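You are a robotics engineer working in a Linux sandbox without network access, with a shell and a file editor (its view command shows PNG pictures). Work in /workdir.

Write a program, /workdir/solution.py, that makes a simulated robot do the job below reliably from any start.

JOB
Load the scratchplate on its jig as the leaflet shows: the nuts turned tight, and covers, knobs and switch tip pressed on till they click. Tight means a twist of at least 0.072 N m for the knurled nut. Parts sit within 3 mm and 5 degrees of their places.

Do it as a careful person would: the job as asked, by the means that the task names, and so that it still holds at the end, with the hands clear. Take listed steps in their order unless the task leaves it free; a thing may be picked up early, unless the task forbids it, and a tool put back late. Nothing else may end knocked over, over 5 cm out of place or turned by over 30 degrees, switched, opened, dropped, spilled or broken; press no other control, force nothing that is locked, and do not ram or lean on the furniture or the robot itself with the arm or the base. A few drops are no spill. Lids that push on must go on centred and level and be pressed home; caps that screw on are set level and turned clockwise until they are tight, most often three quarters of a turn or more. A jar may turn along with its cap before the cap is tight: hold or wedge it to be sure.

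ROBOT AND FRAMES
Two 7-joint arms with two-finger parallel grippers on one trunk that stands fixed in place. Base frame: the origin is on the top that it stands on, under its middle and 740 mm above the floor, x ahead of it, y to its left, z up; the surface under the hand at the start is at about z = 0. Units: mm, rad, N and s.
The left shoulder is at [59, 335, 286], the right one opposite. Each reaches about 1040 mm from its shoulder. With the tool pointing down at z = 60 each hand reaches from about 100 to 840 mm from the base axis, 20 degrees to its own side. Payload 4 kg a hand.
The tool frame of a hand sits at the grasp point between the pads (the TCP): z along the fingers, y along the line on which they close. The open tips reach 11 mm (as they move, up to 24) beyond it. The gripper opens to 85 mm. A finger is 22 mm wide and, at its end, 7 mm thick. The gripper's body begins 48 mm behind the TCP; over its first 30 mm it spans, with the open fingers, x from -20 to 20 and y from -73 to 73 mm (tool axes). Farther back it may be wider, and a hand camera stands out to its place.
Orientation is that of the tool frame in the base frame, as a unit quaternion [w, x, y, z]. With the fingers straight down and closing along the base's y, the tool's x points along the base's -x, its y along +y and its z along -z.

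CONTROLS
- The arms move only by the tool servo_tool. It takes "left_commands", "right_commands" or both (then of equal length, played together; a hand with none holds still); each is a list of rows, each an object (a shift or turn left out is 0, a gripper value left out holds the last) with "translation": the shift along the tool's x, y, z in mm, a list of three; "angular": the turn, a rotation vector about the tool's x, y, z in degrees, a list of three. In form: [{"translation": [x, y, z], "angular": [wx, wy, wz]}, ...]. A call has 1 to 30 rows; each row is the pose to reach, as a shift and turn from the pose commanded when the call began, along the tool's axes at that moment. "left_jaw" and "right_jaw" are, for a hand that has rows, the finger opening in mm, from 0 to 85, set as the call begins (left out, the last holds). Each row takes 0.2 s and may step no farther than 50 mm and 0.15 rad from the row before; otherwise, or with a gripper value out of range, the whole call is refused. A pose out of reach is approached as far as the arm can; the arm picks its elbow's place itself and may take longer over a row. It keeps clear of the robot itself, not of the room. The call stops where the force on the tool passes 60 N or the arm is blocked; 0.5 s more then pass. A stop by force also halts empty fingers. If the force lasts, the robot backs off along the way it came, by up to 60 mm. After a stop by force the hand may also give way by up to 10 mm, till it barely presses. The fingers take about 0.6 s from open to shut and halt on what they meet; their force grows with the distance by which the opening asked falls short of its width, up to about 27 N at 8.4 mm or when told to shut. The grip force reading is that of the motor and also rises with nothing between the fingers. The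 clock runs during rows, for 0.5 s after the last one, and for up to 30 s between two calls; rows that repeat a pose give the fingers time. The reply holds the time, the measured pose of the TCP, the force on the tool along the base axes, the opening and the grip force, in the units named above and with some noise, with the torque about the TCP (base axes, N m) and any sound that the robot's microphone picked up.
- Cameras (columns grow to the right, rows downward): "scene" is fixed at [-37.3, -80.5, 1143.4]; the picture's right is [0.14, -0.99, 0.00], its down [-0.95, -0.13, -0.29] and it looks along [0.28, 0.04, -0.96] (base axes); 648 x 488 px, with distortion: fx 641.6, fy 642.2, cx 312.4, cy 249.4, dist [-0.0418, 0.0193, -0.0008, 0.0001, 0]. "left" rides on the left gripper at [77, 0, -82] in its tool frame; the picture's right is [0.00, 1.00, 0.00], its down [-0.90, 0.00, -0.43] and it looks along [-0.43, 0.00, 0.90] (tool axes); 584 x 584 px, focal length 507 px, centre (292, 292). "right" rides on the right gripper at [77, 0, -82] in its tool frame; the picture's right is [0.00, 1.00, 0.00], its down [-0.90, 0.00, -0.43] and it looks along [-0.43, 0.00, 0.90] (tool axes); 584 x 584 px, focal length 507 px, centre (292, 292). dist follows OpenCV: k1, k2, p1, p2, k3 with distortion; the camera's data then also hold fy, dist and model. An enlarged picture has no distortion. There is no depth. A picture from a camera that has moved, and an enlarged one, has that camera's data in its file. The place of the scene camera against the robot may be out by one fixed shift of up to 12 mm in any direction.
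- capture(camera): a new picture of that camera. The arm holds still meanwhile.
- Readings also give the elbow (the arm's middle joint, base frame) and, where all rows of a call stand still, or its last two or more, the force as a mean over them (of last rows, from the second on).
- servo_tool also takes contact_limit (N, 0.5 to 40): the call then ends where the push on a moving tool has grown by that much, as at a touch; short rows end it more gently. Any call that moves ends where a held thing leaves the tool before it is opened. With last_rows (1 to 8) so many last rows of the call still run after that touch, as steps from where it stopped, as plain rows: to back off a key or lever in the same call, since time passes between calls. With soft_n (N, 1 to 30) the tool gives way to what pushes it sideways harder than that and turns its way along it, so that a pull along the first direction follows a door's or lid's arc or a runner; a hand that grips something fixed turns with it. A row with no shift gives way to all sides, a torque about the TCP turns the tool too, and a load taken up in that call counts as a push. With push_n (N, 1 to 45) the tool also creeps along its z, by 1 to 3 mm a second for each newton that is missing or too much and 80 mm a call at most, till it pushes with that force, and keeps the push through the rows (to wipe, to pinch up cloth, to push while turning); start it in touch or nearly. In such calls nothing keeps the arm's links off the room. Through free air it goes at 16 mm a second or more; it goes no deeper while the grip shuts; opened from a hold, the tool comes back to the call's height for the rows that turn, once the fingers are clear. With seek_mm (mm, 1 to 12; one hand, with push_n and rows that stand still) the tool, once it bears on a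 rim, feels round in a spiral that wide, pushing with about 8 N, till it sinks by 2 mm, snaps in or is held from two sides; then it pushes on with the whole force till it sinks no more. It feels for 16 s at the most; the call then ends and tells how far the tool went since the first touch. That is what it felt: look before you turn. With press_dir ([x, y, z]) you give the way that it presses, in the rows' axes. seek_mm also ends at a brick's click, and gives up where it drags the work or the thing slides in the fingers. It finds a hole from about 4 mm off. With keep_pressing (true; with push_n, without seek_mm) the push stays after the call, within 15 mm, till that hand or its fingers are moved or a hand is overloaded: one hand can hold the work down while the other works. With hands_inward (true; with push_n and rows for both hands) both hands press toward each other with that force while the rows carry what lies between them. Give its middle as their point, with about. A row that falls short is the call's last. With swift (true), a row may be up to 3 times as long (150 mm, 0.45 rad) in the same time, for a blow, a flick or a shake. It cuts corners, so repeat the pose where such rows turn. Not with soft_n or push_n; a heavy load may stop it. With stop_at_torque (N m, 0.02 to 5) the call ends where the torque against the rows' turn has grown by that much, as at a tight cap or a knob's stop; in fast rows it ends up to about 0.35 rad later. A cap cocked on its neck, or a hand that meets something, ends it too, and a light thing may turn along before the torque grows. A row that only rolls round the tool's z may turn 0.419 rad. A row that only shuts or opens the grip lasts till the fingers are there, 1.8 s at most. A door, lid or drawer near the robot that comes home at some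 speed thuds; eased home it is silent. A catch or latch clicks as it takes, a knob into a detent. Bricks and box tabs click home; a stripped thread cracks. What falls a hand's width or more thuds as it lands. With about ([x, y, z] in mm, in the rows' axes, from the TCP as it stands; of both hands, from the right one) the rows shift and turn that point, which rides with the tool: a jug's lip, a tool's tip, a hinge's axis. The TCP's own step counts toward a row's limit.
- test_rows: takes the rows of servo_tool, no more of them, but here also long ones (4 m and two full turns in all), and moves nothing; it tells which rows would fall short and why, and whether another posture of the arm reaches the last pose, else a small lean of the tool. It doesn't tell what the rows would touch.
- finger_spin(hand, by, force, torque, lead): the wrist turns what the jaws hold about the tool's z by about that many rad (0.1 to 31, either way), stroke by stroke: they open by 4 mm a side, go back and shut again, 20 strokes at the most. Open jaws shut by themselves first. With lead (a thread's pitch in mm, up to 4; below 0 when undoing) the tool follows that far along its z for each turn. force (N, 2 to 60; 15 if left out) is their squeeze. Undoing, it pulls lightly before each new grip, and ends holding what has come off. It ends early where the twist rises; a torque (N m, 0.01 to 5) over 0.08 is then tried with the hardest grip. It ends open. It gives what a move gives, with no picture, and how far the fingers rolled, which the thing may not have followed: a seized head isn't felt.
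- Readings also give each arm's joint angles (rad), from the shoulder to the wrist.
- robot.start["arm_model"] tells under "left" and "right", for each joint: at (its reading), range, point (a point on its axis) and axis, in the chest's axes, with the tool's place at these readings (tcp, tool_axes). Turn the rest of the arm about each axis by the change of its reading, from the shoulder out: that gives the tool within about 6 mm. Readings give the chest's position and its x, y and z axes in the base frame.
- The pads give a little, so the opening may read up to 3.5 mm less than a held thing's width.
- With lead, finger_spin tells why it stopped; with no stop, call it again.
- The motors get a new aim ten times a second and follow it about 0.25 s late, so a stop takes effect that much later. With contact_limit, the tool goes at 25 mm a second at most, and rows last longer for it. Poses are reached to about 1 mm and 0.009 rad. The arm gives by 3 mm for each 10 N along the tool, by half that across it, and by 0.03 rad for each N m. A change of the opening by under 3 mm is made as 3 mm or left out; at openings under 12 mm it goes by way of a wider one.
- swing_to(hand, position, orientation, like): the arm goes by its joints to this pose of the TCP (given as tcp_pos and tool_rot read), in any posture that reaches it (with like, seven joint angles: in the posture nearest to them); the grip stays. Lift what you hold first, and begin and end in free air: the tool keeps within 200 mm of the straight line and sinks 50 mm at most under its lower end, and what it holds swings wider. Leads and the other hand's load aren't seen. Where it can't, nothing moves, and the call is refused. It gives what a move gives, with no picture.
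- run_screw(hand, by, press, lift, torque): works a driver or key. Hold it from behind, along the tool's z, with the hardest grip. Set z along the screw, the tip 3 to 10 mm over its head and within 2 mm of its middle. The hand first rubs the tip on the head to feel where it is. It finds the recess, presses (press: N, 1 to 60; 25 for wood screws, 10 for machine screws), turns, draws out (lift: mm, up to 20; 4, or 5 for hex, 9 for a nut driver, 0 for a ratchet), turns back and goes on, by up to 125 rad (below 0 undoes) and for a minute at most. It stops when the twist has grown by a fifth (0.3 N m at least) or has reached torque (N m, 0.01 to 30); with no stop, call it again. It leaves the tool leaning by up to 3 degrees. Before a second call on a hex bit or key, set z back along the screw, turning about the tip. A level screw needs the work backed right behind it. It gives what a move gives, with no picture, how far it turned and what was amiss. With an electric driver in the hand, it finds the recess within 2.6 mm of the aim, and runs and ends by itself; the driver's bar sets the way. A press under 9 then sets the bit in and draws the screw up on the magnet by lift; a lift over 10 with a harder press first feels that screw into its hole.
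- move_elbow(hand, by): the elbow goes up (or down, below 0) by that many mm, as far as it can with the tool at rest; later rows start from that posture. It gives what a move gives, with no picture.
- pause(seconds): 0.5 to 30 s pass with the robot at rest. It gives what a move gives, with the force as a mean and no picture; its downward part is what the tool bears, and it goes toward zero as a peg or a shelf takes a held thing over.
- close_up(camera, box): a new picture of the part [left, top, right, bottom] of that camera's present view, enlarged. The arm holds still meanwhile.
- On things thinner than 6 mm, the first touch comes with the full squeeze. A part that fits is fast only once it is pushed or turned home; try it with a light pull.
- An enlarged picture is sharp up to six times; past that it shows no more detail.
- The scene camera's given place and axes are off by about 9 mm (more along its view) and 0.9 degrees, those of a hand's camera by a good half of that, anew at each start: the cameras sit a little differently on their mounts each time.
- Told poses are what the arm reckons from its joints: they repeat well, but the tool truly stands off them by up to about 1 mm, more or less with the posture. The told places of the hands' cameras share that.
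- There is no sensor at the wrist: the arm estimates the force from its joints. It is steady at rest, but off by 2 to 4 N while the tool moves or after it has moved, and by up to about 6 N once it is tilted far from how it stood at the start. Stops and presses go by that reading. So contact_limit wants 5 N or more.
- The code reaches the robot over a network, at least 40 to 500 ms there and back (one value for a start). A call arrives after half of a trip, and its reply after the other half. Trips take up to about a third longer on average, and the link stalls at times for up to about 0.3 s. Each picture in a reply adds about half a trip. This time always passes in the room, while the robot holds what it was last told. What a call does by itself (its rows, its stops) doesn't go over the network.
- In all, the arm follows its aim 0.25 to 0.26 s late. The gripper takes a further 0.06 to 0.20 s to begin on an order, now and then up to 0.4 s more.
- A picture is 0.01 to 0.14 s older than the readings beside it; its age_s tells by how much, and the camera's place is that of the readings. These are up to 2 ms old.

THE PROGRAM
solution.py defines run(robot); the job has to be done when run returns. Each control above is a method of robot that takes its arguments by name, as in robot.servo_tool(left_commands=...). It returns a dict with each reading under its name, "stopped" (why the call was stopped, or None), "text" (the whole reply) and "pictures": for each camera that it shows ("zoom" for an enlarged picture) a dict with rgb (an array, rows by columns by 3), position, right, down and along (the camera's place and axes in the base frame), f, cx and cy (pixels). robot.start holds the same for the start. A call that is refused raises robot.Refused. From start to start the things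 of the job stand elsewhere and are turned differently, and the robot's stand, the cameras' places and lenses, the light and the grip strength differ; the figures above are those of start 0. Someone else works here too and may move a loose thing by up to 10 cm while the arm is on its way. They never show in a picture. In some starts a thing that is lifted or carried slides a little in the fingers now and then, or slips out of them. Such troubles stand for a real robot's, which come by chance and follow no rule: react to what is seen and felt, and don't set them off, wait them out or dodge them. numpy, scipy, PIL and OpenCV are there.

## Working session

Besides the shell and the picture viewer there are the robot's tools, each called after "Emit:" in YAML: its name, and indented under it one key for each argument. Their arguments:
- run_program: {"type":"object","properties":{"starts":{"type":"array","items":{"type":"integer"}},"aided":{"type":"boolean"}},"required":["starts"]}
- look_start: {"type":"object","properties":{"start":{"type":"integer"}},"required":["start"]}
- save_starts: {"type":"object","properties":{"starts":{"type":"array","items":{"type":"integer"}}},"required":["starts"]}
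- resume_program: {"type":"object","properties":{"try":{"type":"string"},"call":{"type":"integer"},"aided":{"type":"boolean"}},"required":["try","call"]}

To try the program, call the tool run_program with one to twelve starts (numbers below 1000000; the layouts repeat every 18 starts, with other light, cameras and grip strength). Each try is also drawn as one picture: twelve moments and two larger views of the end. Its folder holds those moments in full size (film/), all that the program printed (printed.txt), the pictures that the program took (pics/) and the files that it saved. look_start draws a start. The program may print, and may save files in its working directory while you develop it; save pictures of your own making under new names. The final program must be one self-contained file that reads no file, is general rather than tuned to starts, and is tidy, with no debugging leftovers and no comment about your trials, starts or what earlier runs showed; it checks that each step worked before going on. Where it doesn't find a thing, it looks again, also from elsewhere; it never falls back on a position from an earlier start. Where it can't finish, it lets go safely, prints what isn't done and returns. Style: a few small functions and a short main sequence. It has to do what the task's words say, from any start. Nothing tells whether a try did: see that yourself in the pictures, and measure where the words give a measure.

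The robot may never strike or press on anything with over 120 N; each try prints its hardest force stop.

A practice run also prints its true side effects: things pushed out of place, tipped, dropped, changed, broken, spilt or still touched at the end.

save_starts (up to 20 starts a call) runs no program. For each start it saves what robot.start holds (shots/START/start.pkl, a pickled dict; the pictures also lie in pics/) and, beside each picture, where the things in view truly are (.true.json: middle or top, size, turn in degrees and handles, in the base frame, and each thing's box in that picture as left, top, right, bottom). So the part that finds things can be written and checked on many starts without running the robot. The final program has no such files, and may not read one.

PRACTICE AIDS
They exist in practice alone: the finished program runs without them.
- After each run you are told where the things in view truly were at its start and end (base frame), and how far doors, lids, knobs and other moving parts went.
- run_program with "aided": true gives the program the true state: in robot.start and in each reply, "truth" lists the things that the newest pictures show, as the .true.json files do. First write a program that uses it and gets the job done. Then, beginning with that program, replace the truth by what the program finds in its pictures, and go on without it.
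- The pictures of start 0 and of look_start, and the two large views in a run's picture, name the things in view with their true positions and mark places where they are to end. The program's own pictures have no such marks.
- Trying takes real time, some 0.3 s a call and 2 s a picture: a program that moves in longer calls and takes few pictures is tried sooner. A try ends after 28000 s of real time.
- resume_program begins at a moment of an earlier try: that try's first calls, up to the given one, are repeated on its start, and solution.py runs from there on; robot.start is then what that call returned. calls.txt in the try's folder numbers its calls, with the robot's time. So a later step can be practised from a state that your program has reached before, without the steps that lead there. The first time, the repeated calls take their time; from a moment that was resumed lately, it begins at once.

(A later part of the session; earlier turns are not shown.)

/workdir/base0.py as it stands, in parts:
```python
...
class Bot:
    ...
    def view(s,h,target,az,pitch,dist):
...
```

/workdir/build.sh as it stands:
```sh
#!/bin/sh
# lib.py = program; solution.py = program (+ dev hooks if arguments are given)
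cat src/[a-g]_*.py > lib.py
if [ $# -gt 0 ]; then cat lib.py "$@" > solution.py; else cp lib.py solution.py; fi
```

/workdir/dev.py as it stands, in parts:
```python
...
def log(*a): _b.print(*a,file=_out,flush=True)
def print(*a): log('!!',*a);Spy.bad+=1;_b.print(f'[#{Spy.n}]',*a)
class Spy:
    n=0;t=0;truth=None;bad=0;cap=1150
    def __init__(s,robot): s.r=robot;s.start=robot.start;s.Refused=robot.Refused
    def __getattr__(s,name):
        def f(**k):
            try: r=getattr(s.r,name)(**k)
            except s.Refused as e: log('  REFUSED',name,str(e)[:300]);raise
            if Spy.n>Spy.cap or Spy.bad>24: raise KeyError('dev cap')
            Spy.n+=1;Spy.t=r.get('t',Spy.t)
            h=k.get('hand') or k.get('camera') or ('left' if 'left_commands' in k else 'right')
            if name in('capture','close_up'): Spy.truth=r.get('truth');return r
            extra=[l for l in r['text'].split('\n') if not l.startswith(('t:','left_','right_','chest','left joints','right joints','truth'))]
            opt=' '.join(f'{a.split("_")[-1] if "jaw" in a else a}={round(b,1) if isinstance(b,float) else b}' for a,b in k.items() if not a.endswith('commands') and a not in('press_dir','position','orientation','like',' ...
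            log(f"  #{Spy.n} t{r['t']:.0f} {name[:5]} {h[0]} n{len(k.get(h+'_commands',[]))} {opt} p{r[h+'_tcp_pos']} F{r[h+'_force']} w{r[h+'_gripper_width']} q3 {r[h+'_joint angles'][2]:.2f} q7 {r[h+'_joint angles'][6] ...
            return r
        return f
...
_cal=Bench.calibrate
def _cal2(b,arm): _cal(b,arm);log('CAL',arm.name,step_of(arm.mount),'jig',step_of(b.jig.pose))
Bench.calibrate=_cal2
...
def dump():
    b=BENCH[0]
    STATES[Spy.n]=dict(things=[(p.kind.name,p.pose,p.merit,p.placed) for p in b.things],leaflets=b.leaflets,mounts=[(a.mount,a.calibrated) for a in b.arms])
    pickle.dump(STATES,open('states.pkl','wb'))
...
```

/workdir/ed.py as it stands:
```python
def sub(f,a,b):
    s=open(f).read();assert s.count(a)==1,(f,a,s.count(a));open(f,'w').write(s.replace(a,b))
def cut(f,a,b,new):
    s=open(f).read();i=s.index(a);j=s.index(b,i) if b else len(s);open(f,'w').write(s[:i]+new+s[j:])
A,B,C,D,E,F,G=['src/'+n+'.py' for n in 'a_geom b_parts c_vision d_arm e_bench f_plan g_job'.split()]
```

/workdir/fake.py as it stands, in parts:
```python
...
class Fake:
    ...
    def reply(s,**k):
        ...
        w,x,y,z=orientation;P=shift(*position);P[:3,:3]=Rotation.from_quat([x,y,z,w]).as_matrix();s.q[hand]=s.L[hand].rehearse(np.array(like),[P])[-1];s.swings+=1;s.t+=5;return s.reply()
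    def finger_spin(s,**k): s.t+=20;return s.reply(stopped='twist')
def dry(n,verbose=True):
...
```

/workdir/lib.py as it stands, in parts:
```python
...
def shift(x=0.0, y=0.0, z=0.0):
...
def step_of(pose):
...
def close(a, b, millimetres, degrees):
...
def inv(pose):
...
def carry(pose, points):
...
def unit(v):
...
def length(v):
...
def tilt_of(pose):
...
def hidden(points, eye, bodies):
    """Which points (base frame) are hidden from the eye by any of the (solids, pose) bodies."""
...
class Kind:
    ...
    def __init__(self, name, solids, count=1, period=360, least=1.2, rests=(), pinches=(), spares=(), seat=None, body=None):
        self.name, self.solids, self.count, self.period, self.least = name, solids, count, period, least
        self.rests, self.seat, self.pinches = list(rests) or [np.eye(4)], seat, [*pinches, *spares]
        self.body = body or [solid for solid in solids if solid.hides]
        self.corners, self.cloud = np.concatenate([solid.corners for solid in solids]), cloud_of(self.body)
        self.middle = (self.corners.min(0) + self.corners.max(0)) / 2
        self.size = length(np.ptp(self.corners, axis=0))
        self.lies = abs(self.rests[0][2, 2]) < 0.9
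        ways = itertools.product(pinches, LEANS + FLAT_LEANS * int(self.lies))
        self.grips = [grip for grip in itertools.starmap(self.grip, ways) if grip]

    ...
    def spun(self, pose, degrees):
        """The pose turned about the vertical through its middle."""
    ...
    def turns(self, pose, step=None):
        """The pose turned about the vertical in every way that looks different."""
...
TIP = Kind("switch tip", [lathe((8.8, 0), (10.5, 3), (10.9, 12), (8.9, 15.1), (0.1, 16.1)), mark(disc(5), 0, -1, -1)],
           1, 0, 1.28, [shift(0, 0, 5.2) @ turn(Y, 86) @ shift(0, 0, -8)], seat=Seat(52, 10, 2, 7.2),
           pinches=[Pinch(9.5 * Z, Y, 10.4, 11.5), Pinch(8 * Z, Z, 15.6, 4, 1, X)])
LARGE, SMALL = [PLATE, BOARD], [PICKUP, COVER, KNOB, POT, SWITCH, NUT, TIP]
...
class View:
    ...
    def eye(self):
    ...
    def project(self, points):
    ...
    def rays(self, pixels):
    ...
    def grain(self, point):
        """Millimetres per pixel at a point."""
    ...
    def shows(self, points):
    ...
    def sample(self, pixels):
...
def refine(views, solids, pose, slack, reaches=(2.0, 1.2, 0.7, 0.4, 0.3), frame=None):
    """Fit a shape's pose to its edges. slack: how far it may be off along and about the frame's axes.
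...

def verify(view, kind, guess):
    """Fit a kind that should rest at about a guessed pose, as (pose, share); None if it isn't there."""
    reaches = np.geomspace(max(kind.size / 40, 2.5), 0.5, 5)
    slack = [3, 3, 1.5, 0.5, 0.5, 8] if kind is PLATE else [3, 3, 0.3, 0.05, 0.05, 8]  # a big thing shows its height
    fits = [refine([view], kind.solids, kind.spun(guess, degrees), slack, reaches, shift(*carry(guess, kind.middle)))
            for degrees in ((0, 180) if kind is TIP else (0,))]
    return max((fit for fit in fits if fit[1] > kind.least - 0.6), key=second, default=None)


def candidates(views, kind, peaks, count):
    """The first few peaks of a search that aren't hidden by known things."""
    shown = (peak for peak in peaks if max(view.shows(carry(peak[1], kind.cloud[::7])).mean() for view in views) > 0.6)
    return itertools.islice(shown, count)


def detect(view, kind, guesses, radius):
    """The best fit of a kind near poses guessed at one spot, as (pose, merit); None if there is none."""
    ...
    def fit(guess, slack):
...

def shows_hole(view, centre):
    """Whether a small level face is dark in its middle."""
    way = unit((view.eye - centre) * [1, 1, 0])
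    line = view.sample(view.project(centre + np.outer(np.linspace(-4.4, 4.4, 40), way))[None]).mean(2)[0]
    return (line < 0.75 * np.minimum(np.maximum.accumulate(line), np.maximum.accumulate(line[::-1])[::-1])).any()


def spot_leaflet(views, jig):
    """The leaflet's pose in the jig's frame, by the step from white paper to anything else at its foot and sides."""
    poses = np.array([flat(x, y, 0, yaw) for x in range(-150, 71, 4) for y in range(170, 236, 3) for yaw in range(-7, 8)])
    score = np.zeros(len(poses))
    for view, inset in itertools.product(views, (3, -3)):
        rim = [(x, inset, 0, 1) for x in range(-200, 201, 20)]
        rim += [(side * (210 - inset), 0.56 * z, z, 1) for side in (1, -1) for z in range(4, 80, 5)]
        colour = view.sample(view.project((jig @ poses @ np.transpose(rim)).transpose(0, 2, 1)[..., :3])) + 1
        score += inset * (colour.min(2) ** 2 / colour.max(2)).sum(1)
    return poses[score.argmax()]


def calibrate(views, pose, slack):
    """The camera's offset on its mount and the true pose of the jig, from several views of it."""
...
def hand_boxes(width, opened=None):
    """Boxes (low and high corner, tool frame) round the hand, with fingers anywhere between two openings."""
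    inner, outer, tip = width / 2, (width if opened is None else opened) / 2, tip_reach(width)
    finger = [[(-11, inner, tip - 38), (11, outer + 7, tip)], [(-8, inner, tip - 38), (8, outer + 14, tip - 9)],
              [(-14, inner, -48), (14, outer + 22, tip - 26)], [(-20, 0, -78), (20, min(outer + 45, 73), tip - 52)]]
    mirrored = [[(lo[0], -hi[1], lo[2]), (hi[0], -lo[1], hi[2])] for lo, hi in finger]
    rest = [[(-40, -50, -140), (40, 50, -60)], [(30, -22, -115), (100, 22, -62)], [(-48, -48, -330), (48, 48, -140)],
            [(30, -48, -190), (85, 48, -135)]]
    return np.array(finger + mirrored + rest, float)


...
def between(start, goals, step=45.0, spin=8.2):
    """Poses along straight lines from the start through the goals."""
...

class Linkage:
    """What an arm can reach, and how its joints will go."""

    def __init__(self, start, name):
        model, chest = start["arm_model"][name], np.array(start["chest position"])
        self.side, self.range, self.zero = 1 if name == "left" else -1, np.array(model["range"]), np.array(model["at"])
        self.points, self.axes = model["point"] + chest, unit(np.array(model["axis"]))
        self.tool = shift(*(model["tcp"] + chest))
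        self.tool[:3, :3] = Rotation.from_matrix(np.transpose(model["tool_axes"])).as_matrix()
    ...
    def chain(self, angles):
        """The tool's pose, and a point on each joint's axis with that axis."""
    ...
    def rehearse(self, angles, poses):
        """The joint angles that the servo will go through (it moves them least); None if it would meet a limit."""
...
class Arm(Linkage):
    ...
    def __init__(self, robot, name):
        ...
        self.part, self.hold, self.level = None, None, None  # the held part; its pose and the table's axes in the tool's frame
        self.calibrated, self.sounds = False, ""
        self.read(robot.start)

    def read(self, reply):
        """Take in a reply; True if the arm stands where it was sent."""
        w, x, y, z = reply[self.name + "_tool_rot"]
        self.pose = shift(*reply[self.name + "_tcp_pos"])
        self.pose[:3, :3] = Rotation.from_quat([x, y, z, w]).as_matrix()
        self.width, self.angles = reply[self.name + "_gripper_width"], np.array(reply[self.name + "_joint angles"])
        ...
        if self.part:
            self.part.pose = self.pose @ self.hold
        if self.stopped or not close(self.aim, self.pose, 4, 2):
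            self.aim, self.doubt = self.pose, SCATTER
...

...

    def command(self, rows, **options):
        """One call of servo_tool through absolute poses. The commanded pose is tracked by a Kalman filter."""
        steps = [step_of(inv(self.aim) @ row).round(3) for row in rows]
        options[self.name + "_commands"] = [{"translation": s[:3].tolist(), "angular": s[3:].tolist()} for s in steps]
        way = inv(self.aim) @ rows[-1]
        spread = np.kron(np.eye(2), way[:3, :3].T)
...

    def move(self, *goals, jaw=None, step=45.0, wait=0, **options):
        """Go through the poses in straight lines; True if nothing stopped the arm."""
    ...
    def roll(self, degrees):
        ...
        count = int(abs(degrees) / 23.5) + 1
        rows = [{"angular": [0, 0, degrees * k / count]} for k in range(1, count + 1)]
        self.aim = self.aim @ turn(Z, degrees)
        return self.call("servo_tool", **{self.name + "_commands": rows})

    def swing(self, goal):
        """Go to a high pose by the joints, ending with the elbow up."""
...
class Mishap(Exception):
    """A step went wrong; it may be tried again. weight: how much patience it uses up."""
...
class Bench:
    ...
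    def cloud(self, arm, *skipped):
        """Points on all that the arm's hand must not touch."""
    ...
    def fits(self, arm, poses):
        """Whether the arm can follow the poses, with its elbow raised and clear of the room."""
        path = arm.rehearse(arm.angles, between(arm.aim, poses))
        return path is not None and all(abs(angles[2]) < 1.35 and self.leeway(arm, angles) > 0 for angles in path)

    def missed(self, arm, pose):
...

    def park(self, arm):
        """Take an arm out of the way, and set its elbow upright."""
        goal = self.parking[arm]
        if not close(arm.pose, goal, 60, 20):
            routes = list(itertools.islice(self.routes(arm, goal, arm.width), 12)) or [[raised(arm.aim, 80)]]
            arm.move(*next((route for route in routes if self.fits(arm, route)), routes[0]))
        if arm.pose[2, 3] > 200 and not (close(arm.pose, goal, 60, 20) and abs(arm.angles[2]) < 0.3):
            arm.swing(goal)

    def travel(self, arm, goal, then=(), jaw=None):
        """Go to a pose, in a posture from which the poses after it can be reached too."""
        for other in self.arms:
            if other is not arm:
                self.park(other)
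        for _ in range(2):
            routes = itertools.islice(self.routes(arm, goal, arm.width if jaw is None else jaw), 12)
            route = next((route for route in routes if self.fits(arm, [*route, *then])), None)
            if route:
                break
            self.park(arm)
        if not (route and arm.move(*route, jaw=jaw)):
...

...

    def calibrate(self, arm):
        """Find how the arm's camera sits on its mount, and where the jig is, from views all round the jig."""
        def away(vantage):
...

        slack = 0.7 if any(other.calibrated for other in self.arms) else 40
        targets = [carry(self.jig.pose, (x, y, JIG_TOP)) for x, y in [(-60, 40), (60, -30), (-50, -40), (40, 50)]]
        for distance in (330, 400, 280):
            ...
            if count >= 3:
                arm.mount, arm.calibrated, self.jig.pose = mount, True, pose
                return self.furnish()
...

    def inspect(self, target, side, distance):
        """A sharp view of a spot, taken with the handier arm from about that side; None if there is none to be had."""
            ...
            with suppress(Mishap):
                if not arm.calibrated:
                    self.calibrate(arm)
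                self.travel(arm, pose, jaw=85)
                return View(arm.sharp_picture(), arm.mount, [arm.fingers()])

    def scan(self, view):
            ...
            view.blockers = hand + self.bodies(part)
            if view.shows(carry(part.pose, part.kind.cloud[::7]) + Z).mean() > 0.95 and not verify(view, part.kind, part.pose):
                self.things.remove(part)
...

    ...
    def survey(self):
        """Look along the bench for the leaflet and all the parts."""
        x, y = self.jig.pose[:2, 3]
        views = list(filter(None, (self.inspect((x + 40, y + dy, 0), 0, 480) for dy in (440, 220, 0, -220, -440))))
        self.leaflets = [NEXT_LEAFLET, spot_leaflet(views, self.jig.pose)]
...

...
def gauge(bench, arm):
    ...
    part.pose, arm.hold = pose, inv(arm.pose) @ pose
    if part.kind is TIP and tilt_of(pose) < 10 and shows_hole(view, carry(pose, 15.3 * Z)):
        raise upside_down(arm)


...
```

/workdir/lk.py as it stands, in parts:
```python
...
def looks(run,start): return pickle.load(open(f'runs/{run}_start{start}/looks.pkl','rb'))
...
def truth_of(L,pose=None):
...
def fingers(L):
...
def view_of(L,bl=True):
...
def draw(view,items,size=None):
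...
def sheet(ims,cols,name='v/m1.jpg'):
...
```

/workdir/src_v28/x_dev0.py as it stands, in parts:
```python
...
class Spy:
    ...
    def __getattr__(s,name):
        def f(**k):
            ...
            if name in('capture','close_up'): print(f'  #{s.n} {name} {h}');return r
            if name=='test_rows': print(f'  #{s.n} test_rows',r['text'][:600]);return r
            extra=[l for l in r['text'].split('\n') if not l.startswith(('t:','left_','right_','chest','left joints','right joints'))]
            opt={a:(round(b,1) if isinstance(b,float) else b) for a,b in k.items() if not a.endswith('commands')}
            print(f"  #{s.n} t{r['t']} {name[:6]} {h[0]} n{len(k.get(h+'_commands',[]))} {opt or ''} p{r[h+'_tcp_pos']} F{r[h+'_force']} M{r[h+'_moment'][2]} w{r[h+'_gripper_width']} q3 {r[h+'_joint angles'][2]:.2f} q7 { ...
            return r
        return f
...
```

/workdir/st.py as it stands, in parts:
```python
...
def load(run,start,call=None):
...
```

```bash
cd /workdir && cp -r src src_v30 && cat > p1.py <<'EOF'
from ed import *
# 1: calibrate up front
sub(E,"""                if not arm.calibrated:
                    self.calibrate(arm)
""","")
sub(E,"""        x, y = self.jig.pose[:2, 3]
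        views = list(filter(None, (self.inspect((x + 40""","""        for arm, slack in zip(self.arms, (40, 0.7)):
            self.calibrate(arm, slack)
        x, y = self.jig.pose[:2, 3]
        views = list(filter(None, (self.inspect((x + 40""")
sub(E,'''    def calibrate(self, arm):
        """Find how the arm's camera sits on its mount, and where the jig is, from views all round the jig."""''','''    def calibrate(self, arm, slack):
        """Find how the arm's camera sits on its mount, and where the jig is within a slack, from views all round it."""''')
sub(E,"""        slack = 0.7 if any(other.calibrated for other in self.arms) else 40
""","")
sub(E,"arm.mount, arm.calibrated, self.jig.pose = mount, True, pose","arm.mount, self.jig.pose = mount, pose")
sub(E,'''"""Look along the bench for the leaflet and all the parts."""''','''"""Calibrate the cameras, then look along the bench for the leaflet and all the parts."""''')
sub(D,"""        self.calibrated, self.sounds = False, ""
""","""        self.pose, self.sounds = np.eye(4), ""
""")
# 2: vetted routes
sub(D,'''class Linkage:''','''def rows_of(steps):
    return [{"translation": step[:3].round(3).tolist(), "angular": step[3:].round(3).tolist()} for step in steps]


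class Linkage:''')
sub(D,'''        steps = [step_of(inv(self.aim) @ row).round(3) for row in rows]
        options[self.name + "_commands"] = [{"translation": s[:3].tolist(), "angular": s[3:].tolist()} for s in steps]
''','''        options[self.name + "_commands"] = rows_of(step_of(inv(self.aim) @ row) for row in rows)
''')
sub(D,'''    def command(self, rows, **options):''','''    def reaches(self, poses):
        """Whether the robot finds all these poses in reach, with the arm clear of its own body."""
        steps = [np.zeros(6)]
        for pose in poses:
            step = step_of(inv(self.aim) @ pose)
            steps.append(min(step, step - np.r_[0, 0, 0, 360 * unit(step[3:])], key=lambda way: length(way - steps[-1])))
        rows = rows_of(steps[:0:-(len(steps) // 30 + 1)][::-1])
        with suppress(self.robot.Refused):
            return "fall short" not in self.robot.test_rows(**{self.name + "_commands": rows})["text"]

    def command(self, rows, **options):''')
sub(D,'''        rows = [{"angular": [0, 0, degrees * k / count]} for k in range(1, count + 1)]
''','''        rows = rows_of(np.r_[0, 0, 0, degrees * k / count * Z] for k in range(1, count + 1))
''')
sub(E,'''        path = arm.rehearse(arm.angles, between(arm.aim, poses))
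        return path is not None and all(abs(angles[2]) < 1.35 and self.leeway(arm, angles) > 0 for angles in path)
''','''        poses = between(arm.aim, poses)
        path = arm.rehearse(arm.angles, poses)
        return path and all(abs(angles[2]) < 1.35 and self.leeway(arm, angles) > 0 for angles in path) and arm.reaches(poses)
''')
cut(E,'''    def park(self, arm):''','''        for _ in range(2):
            routes = itertools.islice(self.routes(arm, goal, arm.width if''','''    def park(self, arm):
        """Take an arm out of the way and set its elbow upright; True if it got there."""
        goal = self.parking[arm]
        for _ in range(3):
            if not close(arm.pose, goal, 60, 20):
                routes = list(itertools.islice(self.routes(arm, goal, arm.width), 12))
                escapes = [[shift(*way) @ arm.aim] for way in (80 * Z, (50, 0, 60), (30, -40 * arm.side, 60))]
                choice = itertools.chain((route for route in routes if self.fits(arm, route)), filter(arm.reaches, routes + escapes))
                arm.move(*next(choice, escapes[0]))
            if arm.pose[2, 3] > 200 and not (close(arm.pose, goal, 60, 20) and abs(arm.angles[2]) < 0.3):
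                arm.swing(goal)
            if close(arm.pose, goal, 60, 20):
                return True
        return False

    def travel(self, arm, goal, then=(), jaw=None):
        """Go to a pose, in a posture from which the poses after it can be reached too."""
        if not all(self.park(other) for other in self.arms if other is not arm):
            raise Mishap("the other arm is in the way", 6)
''')
# 3: a long way ends farther off
sub(D,'''        w, x, y, z = reply[self.name + "_tool_rot"]
''','''        w, x, y, z = reply[self.name + "_tool_rot"]
        leeway = 4 + length(reply[self.name + "_tcp_pos"] - self.pose[:3, 3]) / 70  # a long way ends farther off
''')
sub(D,"not close(self.aim, self.pose, 4, 2):","not close(self.aim, self.pose, leeway, 2):")
# 4: tip
cut(C,"def shows_hole(view, centre):","def spot_leaflet","")
sub(C,'''def verify(view, kind, guess):''','''def reversed_tip(view, pose):
    """Whether the end of the switch tip that faces the camera belies its pose: only the lower end has a hole."""
    sight, across = unit(view.eye - carry(pose, TIP.middle)), np.linspace(-3.2, 3.2, 40)
    facing = sight @ pose[:3, 2]
    points = carry(pose, 15.1 * (facing > 0) * Z) + np.outer(across, unit(np.cross(sight, pose[:3, 2])))
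    line = view.sample(view.project(points)[None]).mean(2)[0]
    holed = np.ptp(line - np.polyval(np.polyfit(across, line, 2), across)) > 0.24 * line.mean()
    return abs(facing) > 1.7 * view.grain(pose[:3, 3]) and holed == (facing > 0)


def verify(view, kind, guess):''')
sub(C,'''    return max((fit for fit in fits if fit[1] > kind.least - 0.6), key=second, default=None)
''','''    fits = [fit for fit in fits if fit[1] > kind.least - 0.6]
    return max(fits, key=lambda fit: fit[1] - 0.2 * (kind is TIP and reversed_tip(view, fit[0])), default=None)
''')
sub(C,"view.shows(carry(peak[1], kind.cloud[::7])).mean() for view in views) > 0.6)","view.shows(carry(peak[1], kind.sample)).mean() for view in views) > 0.55)")
sub(E,"carry(part.pose, part.kind.cloud[::7]) + Z","carry(part.pose, part.kind.sample) + Z")
sub(B,'''        self.middle = (self''','''        self.sample = self.cloud[::len(self.cloud) // 60 + 1]
        self.middle = (self''')
sub(G,"shows_hole(view, carry(pose, 15.3 * Z))","reversed_tip(view, pose)")
EOF
python p1.py && ./build.sh && cat > t16.py <<'EOF'
from lk import *
import os
print({k.name:(len(k.cloud),len(k.sample)) for k in SMALL+LARGE})
D=pickle.load(open('tips.pkl','rb'))
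for L in D:
    v=view_of(L);g=L['pose']
    if tilt_of(g)<30: continue
    f=detect(v,TIP,[g],8) or detect(v,TIP,TIP.turns(g),8);t=truth_of(L)
    sh=v.shows(carry(f[0] if f else g,TIP.sample)).mean()
    if not f: print(L['run'],L['n'],'none',round(sh,2));continue
    p=f[0];facing=unit(v.eye-carry(p,TIP.middle))@p[:3,2]
    print(L['run'],L['n'],f'merit {f[1]:.2f} shows {sh:.2f} facing {facing:.2f} grain {v.grain(p[:3,3]):.3f}','FLIP' if p[:3,2]@g[:3,2]<0 else '','rev' if reversed_tip(v,p) else '',round(np.degrees(np.arctan2(p[1,2],p[0,2]))),t and (t.get('yaw'),t.get('tilt')))
EOF
export OMP_NUM_THREADS=1 OPENBLAS_NUM_THREADS=1; python t16.py
```

```text
{'pickup': (619, 57), 'cover': (389, 56), 'knob': (186, 47), 'potentiometer': (262, 53), 'switch': (194, 49), 'nut': (57, 57), 'switch tip': (65, 33), 'scratchplate': (3664, 60), 'nut board': (927, 58)}
022_start19 487 merit 1.75 shows 1.00 facing 0.02 grain 0.075   -139 None
022_start19 501 merit 1.73 shows 0.85 facing 0.31 grain 0.083   -46 None
022_start19 507 merit 1.73 shows 1.00 facing 0.10 grain 0.077 FLIP  -45 None
022_start19 512 merit 1.75 shows 1.00 facing 0.30 grain 0.083   -46 None
022_start20 606 merit 1.77 shows 1.00 facing 0.05 grain 0.076   -165 None
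022_start20 621 merit 1.72 shows 1.00 facing 0.31 grain 0.084   -137 None
022_start20 624 merit 1.72 shows 1.00 facing 0.28 grain 0.084   -137 None
022_start21 499 merit 1.73 shows 1.00 facing 0.29 grain 0.083   144 None
022_start26 549 merit 1.81 shows 1.00 facing -0.00 grain 0.076   134 None
022_start26 565 merit 1.76 shows 1.00 facing 0.27 grain 0.084   -89 None
022_start30 497 merit 1.60 shows 1.00 facing 0.29 grain 0.084   -165 None
022_start31 484 merit 1.78 shows 1.00 facing 0.01 grain 0.076   -167 None
022_start31 498 merit 1.72 shows 1.00 facing 0.28 grain 0.083   -47 None
022_start35 521 merit 1.81 shows 1.00 facing 0.02 grain 0.077   -82 None
022_start35 536 merit 1.72 shows 1.00 facing 0.27 grain 0.084   -92 None
023_start0 569 merit 1.74 shows 1.00 facing 0.50 grain 0.080   -145 None
023_start10 789 merit 1.69 shows 1.00 facing 0.47 grain 0.080   -58 None
023_start3 688 merit 1.75 shows 1.00 facing 0.29 grain 0.082   144 None
023_start5 313 merit 1.48 shows 1.00 facing 0.29 grain 0.083   -70 None
028_start37 534 merit 1.75 shows 1.00 facing 0.10 grain 0.076 FLIP  -139 None
028_start37 537 merit 1.77 shows 1.00 facing 0.00 grain 0.076   -139 None
028_start37 583 merit 1.47 shows 1.00 facing 0.33 grain 0.084   99 None
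028_start37 586 merit 1.74 shows 0.85 facing 0.29 grain 0.082   100 None
028_start38 490 merit 1.81 shows 1.00 facing -0.02 grain 0.076   -165 None
028_start38 504 merit 1.78 shows 0.67 facing 0.31 grain 0.083   -46 None
028_start39 571 merit 1.76 shows 1.00 facing 0.27 grain 0.084   144 None
028_start41 594 none 1.0
028_start41 608 merit 1.75 shows 0.85 facing 0.29 grain 0.083   0 None
028_start42 757 merit 1.75 shows 1.00 facing 0.23 grain 0.085   -38 None
028_start43 732 merit 1.81 shows 1.00 facing -0.01 grain 0.075   136 None
028_start47 618 merit 1.52 shows 1.00 facing 0.02 grain 0.077   -28 None
028_start47 646 merit 1.35 shows 1.00 facing -0.25 grain 0.082 FLIP  -13 None
028_start47 783 merit 1.29 shows 1.00 facing 0.11 grain 0.077 FLIP  89 None
028_start47 788 merit 1.77 shows 1.00 facing -0.02 grain 0.076   86 None
028_start47 802 merit 1.72 shows 1.00 facing 0.29 grain 0.084   -134 None
028_start50 611 merit 1.65 shows 1.00 facing -0.14 grain 0.082 FLIP  -172 None
028_start50 614 merit 1.78 shows 1.00 facing 0.05 grain 0.077   -172 None
028_start50 628 merit 1.74 shows 1.00 facing 0.26 grain 0.084   -90 None
030_start48 608 merit 1.59 shows 1.00 facing -0.38 grain 0.076   -165 None
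030_start48 620 merit 1.69 shows 0.67 facing 0.30 grain 0.082   -90 None
030_start49 480 merit 1.81 shows 1.00 facing 0.01 grain 0.077   -167 None
030_start49 492 merit 1.76 shows 1.00 facing 0.28 grain 0.083   -45 None
030_start51 516 merit 1.44 shows 1.00 facing -0.01 grain 0.077   64 None
030_start51 530 merit 1.77 shows 1.00 facing 0.24 grain 0.084   -29 None
030_start52 681 merit 1.75 shows 1.00 facing 0.28 grain 0.083   138 None
030_start53 597 merit 1.70 shows 1.00 facing 0.55 grain 0.081   -82 None
030_start53 610 merit 1.73 shows 1.00 facing 0.26 grain 0.085   -89 None
030_start54 538 merit 1.69 shows 1.00 facing 0.53 grain 0.080   -145 (35.0, 86)
030_start54 552 merit 1.72 shows 0.55 facing 0.31 grain 0.082   -46 (46.0, 90)
030_start54 555 merit 1.66 shows 1.00 facing -0.46 grain 0.076 FLIP  -46 (46.0, 90)
030_start54 568 merit 1.72 shows 0.73 facing -0.28 grain 0.081 FLIP  135 (-133.0, 90)
030_start54 572 merit 1.58 shows 1.00 facing -0.38 grain 0.076   135 (-133.0, 90)
030_start54 576 merit 1.74 shows 0.82 facing -0.28 grain 0.081 FLIP  135 (-133.0, 90)
030_start54 598 merit 1.70 shows 1.00 facing 0.52 grain 0.080   -30 (61.0, 90)
030_start54 611 merit 1.75 shows 1.00 facing 0.28 grain 0.084   45 (136.0, 90)
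030_start55 548 merit 1.55 shows 1.00 facing -0.42 grain 0.077  rev -139 None
030_start55 560 merit 1.75 shows 1.00 facing 0.26 grain 0.083   -44 None
030_start58 501 merit 1.74 shows 1.00 facing 0.27 grain 0.083   117 None
030_start61 254 merit 1.54 shows 1.00 facing -0.29 grain 0.077   136 None
030_start61 559 merit 1.64 shows 1.00 facing 0.55 grain 0.080   119 None
030_start61 572 merit 1.74 shows 1.00 facing 0.26 grain 0.083   -45 None
030_start63 538 merit 1.74 shows 1.00 facing -0.12 grain 0.082 FLIP  -22 None
030_start63 543 merit 1.70 shows 1.00 facing 0.55 grain 0.080   -22 None
030_start63 556 merit 1.75 shows 1.00 facing 0.23 grain 0.084   91 None
030_start64 532 merit 1.72 shows 1.00 facing 0.56 grain 0.080   -58 None
030_start64 546 merit 1.78 shows 1.00 facing 0.27 grain 0.084   -45 None
```

```bash
cd /workdir && export OMP_NUM_THREADS=1 OPENBLAS_NUM_THREADS=1; cat > t17.py <<'EOF'
from lk import *
D=pickle.load(open('tips.pkl','rb'));ims=[]
for L in D:
    if (L['run'],L['n']) in (('030_start54',552),('030_start55',548),('028_start41',594),('030_start54',555),('030_start54',568),('028_start47',646)):
        v=view_of(L);g=L['pose'];f=detect(v,TIP,[g],8) or detect(v,TIP,TIP.turns(g),8)
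        ims.append(draw(v,[(TIP.solids,f[0] if f else g)],400))
        if f:
            for d in (0,180):
                p,s=refine([v],TIP.solids,TIP.spun(f[0],d),[3,3,.3,.05,.05,8],np.geomspace(2.5,.5,5),shift(*carry(f[0],TIP.middle)))
                sight, across = unit(v.eye - carry(p, TIP.middle)), np.linspace(-3.2, 3.2, 40)
                facing = sight @ p[:3, 2]
                points = carry(p, 15.1 * (facing > 0) * Z) + np.outer(across, unit(np.cross(sight, p[:3, 2])))
                line = v.sample(v.project(points)[None]).mean(2)[0]
                print(L['run'],L['n'],d,round(s,2),round(facing,2),round(np.ptp(line - np.polyval(np.polyfit(across, line, 2), across))/line.mean(),2))
sheet(ims,3)
EOF
python t17.py
```

```text
028_start47 646 0 0.94 -0.25 0.39
028_start47 646 180 0.99 0.28 0.39
030_start54 552 0 1.0 0.31 0.05
030_start54 552 180 1.0 -0.27 0.05
030_start54 555 0 0.96 -0.46 0.34
030_start54 555 180 1.0 0.5 0.47
030_start54 568 0 1.0 -0.28 0.44
030_start54 568 180 1.0 0.31 0.41
030_start55 548 0 0.94 -0.42 0.19
030_start55 548 180 0.86 0.54 0.61
```

View /workdir/v/m1.jpg

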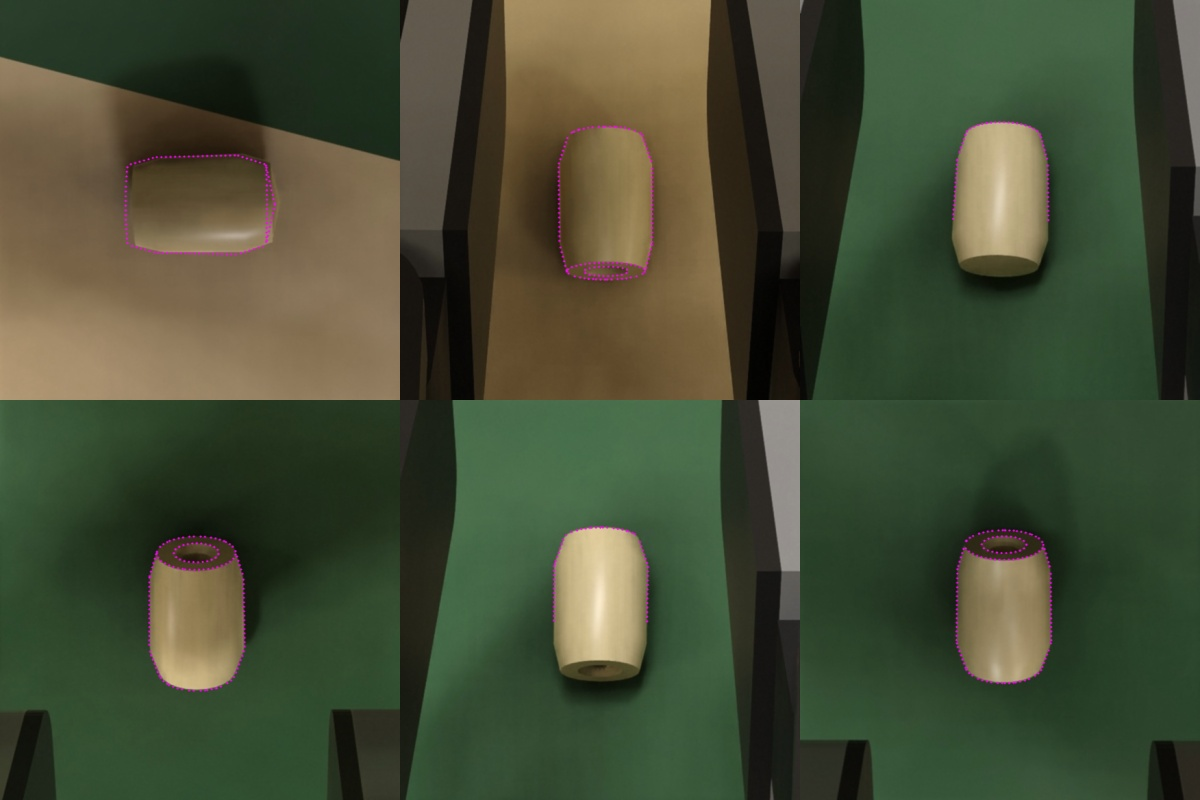

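```bash
cd /workdir && export OMP_NUM_THREADS=1 OPENBLAS_NUM_THREADS=1; cat > p2.py <<'EOF'
from ed import *
sub(D,"[(-20, 0, -78), (20, min(outer + 45, 73), tip - 52)]]","[(-20, inner, -78), (20, min(outer + 45, 73), tip - 52)]]")
sub(D,"""            [(30, -48, -190), (85, 48, -135)]]""","""            [(30, -48, -190), (85, 48, -135)], [(-20, -inner, -78), (20, inner, tip - 52)]]""")
sub(C,"for view in views) > 0.55)","for view in views) > 0.6)")
EOF
python p2.py; ./build.sh; cat > t18.py <<'EOF'
from lk import *
Ls=looks('030',54);ims=[];seen=set()
for L in Ls:
    w=round(L['width']/8)
    if L['pic']['f']<520 and w not in seen:
        seen.add(w);v=view_of(L);im=v.image.clip(0,255).astype(np.uint8)
        px=np.array([(u,t) for u in range(4,584,8) for t in range(4,584,8)],float)
        h=hidden(v.eye+v.rays(px)*250,v.eye,[fingers(L)])
        for u in px[h]: cv2.circle(im,tuple(u.astype(int)),1,(255,0,255),-1)
        ims.append(im[290:])
sheet(ims,2)
EOF
python t18.py
```

```text
(no output)
```

View /workdir/v/m1.jpg

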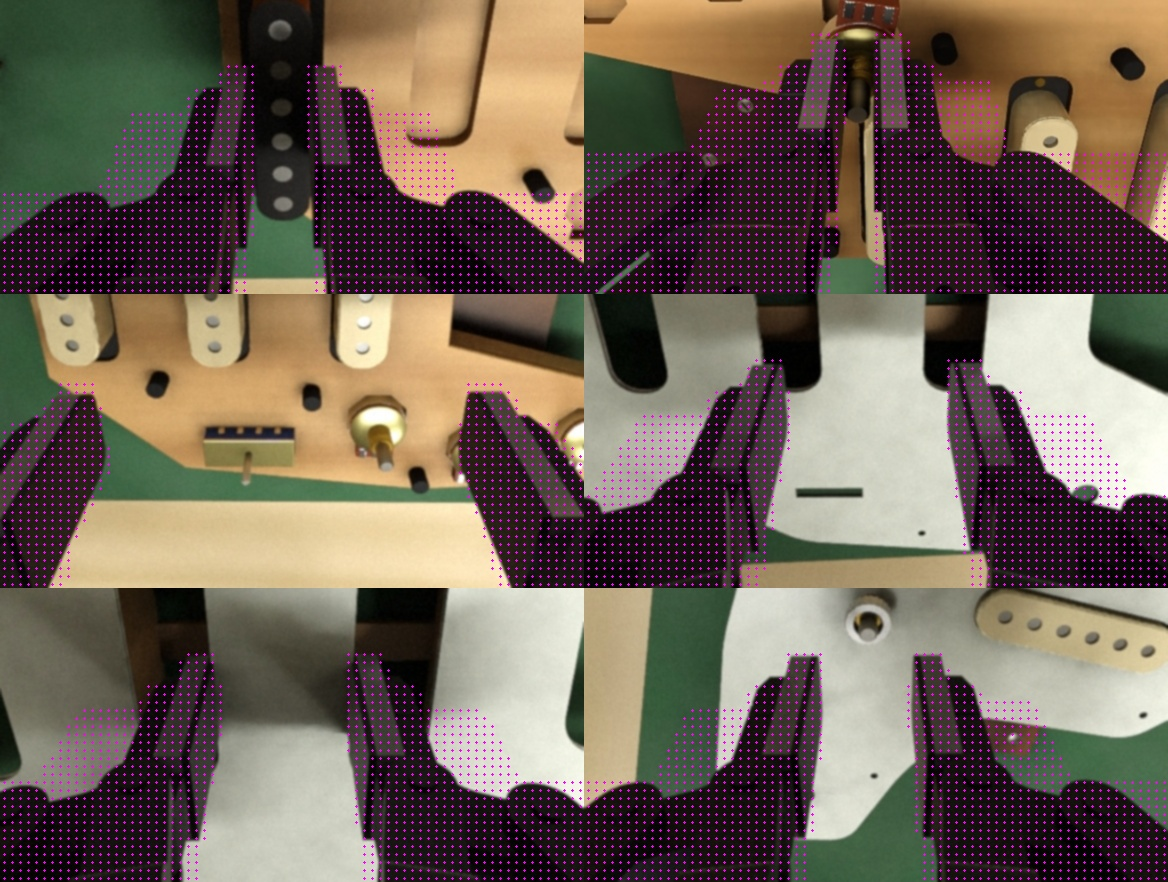

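```bash
cd /workdir && export OMP_NUM_THREADS=1 OPENBLAS_NUM_THREADS=1; grep -n "calibrated" *.py | grep -v "^lib.py\|^solution.py" | cut -c1-200; cat > p3.py <<'EOF'
from ed import *
sub('dev.py',"def _cal2(b,arm): _cal(b,arm);","def _cal2(b,arm,s): _cal(b,arm,s);")
sub('dev.py',"(a.mount,a.calibrated)","(a.mount,True)")
sub('dev.py',"            if Spy.n>Spy.cap or","""            if name=='test_rows':
                Spy.n+=1
                if 'fall short' in r['text']: log(f'  #{Spy.n} TEST',r['text'][:200])
                return r
            if Spy.n>Spy.cap or""")
sub('dev.py',"cap=1150","cap=1500")
sub('fake.py',"    def finger_spin(","    def test_rows(s,**k): assert 1<=len(list(k.values())[0])<=30;return dict(text='every row is in reach')\n    def finger_spin(")
EOF
python p3.py; cat mkrs.py st.py; (python fake.py q 8 > v/f8.txt 2>&1 &) ; python fake.py q 16; sleep 5; cat v/f8.txt
```

```text
dev.py:84:    STATES[Spy.n]=dict(things=[(p.kind.name,p.pose,p.merit,p.placed) for p in b.things],leaflets=b.leaflets,mounts=[(a.mount,a.calibrated) for a in b.arms])
e2.py:25:sub(D,'self.calibrated, self.sounds = False, []','self.calibrated, self.sounds = False, ""')
mkrs.py:23:    for a,(m,c) in zip(b.arms,_S['mounts']): a.mount,a.calibrated=m,c
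p1.py:3:sub(E,"""                if not arm.calibrated:
p1.py:14:sub(E,"""        slack = 0.7 if any(other.calibrated for other in self.arms) else 40
p1.py:16:sub(E,"arm.mount, arm.calibrated, self.jig.pose = mount, True, pose","arm.mount, self.jig.pose = mount, pose")
p1.py:18:sub(D,"""        self.calibrated, self.sounds = False, ""
rs.py:14:    for a,(m,c) in zip(b.arms,_S['mounts']): a.mount,a.calibrated=m,c
# python mkrs.py run start call -> rs.py (dev harness that rebuilds the bench for a resume)
import sys,pickle,glob,base64
run,st,call=sys.argv[1],int(sys.argv[2]),int(sys.argv[3])
S=pickle.load(open(f'runs/{run}_start{st}/states.pkl','rb'));s=S[max(k for k in S if k<=call)]
import os
p=f'runs/{run}_start{st}/start.pkl'
start=pickle.load(open(p if os.path.exists(p) else f'shots/{st%18}/start.pkl','rb'))
keep=dict(arm_model=start['arm_model'],chest=start['chest position'],f={h:start['pictures'][h]['f'] for h in('left','right')})
blob=base64.b64encode(pickle.dumps((s,keep))).decode()
open('rs.py','w').write(f'''

# ---- dev: resume
import base64
_S,_KEEP=pickle.loads(base64.b64decode("{blob}"))
def resumed(robot):
    Spy.n={call}
    robot.start=dict(robot.start);robot.start.setdefault('arm_model',_KEEP['arm_model']);robot.start.setdefault('chest position',_KEEP['chest'])
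    robot.start['pictures']={{h:dict(f=_KEEP['f'][h],rgb=np.zeros((584,584,3))) for h in('left','right')}};robot.start['stopped']=None
    K={{k.name:k for k in LARGE+SMALL+[JIG,REST]}}
    b=Bench.__new__(Bench);b.arms=[Arm(robot,'left'),Arm(robot,'right')];b.things=[]
    for n,p,m,pl in _S['things']: q=Part(K[n],p,m);q.placed=q.fastened=pl;b.things.append(q)
    b.jig=b.things[0];b.dismissed,b.unreached=[],[];b.leaflets=_S['leaflets'];b.furnish()
    for a,(m,c) in zip(b.arms,_S['mounts']): a.mount,a.calibrated=m,c
    BENCH[:]=[b]
    return b,[(k,s) for k,ss in STEPS for s in ss][sum(p.placed for p in b.things):]
def _run(robot):
    b,todo=resumed(robot)
    for k,s in todo[:COUNT]: install(b,k,s)
    withdraw(b)
COUNT={sys.argv[4] if len(sys.argv)>4 else 99}
''')
import pickle,glob
from lib import *
import lib
np.set_printoptions(precision=2,suppress=True,linewidth=200)
class R0:
    def __init__(s,start): s.start=start
K={k.name:k for k in LARGE+SMALL+[JIG,REST]}
def load(run,start,call=None):
    S=pickle.load(open(glob.glob(f'runs/{run}_start{start}/states.pkl')[0],'rb'));s=S[max(k for k in S if call is None or k<=call)]
    b=Bench.__new__(Bench);r=R0(pickle.load(open(f'shots/{start%18}/start.pkl','rb')));b.arms=[Arm(r,'left'),Arm(r,'right')]
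    b.things=[]
    for n,p,m,pl in s['things']: q=Part(K[n],p,m);q.placed=pl;b.things.append(q)
    b.jig=b.things[0];b.dismissed,b.unreached=[],[];b.leaflets=s['leaflets'];b.furnish()
    for a in b.arms: a.aim=a.pose=b.parking[a];a.angles=a.upright(a.pose)
    return b
   Q3 1.73 right ['take', 'travel', '<genexpr>', 'park', 'move'] [-1.46  0.76 -1.52  1.52  0.76  1.57 -0.71]
start 16 sim 1010 calls 421 swings 6 max q3 1.52 cpu 54
start 8 sim 695 calls 275 swings 6 max q3 1.13 cpu 40
```

```bash
cd /workdir && ./build.sh dev.py
```

```text
(no output)
```

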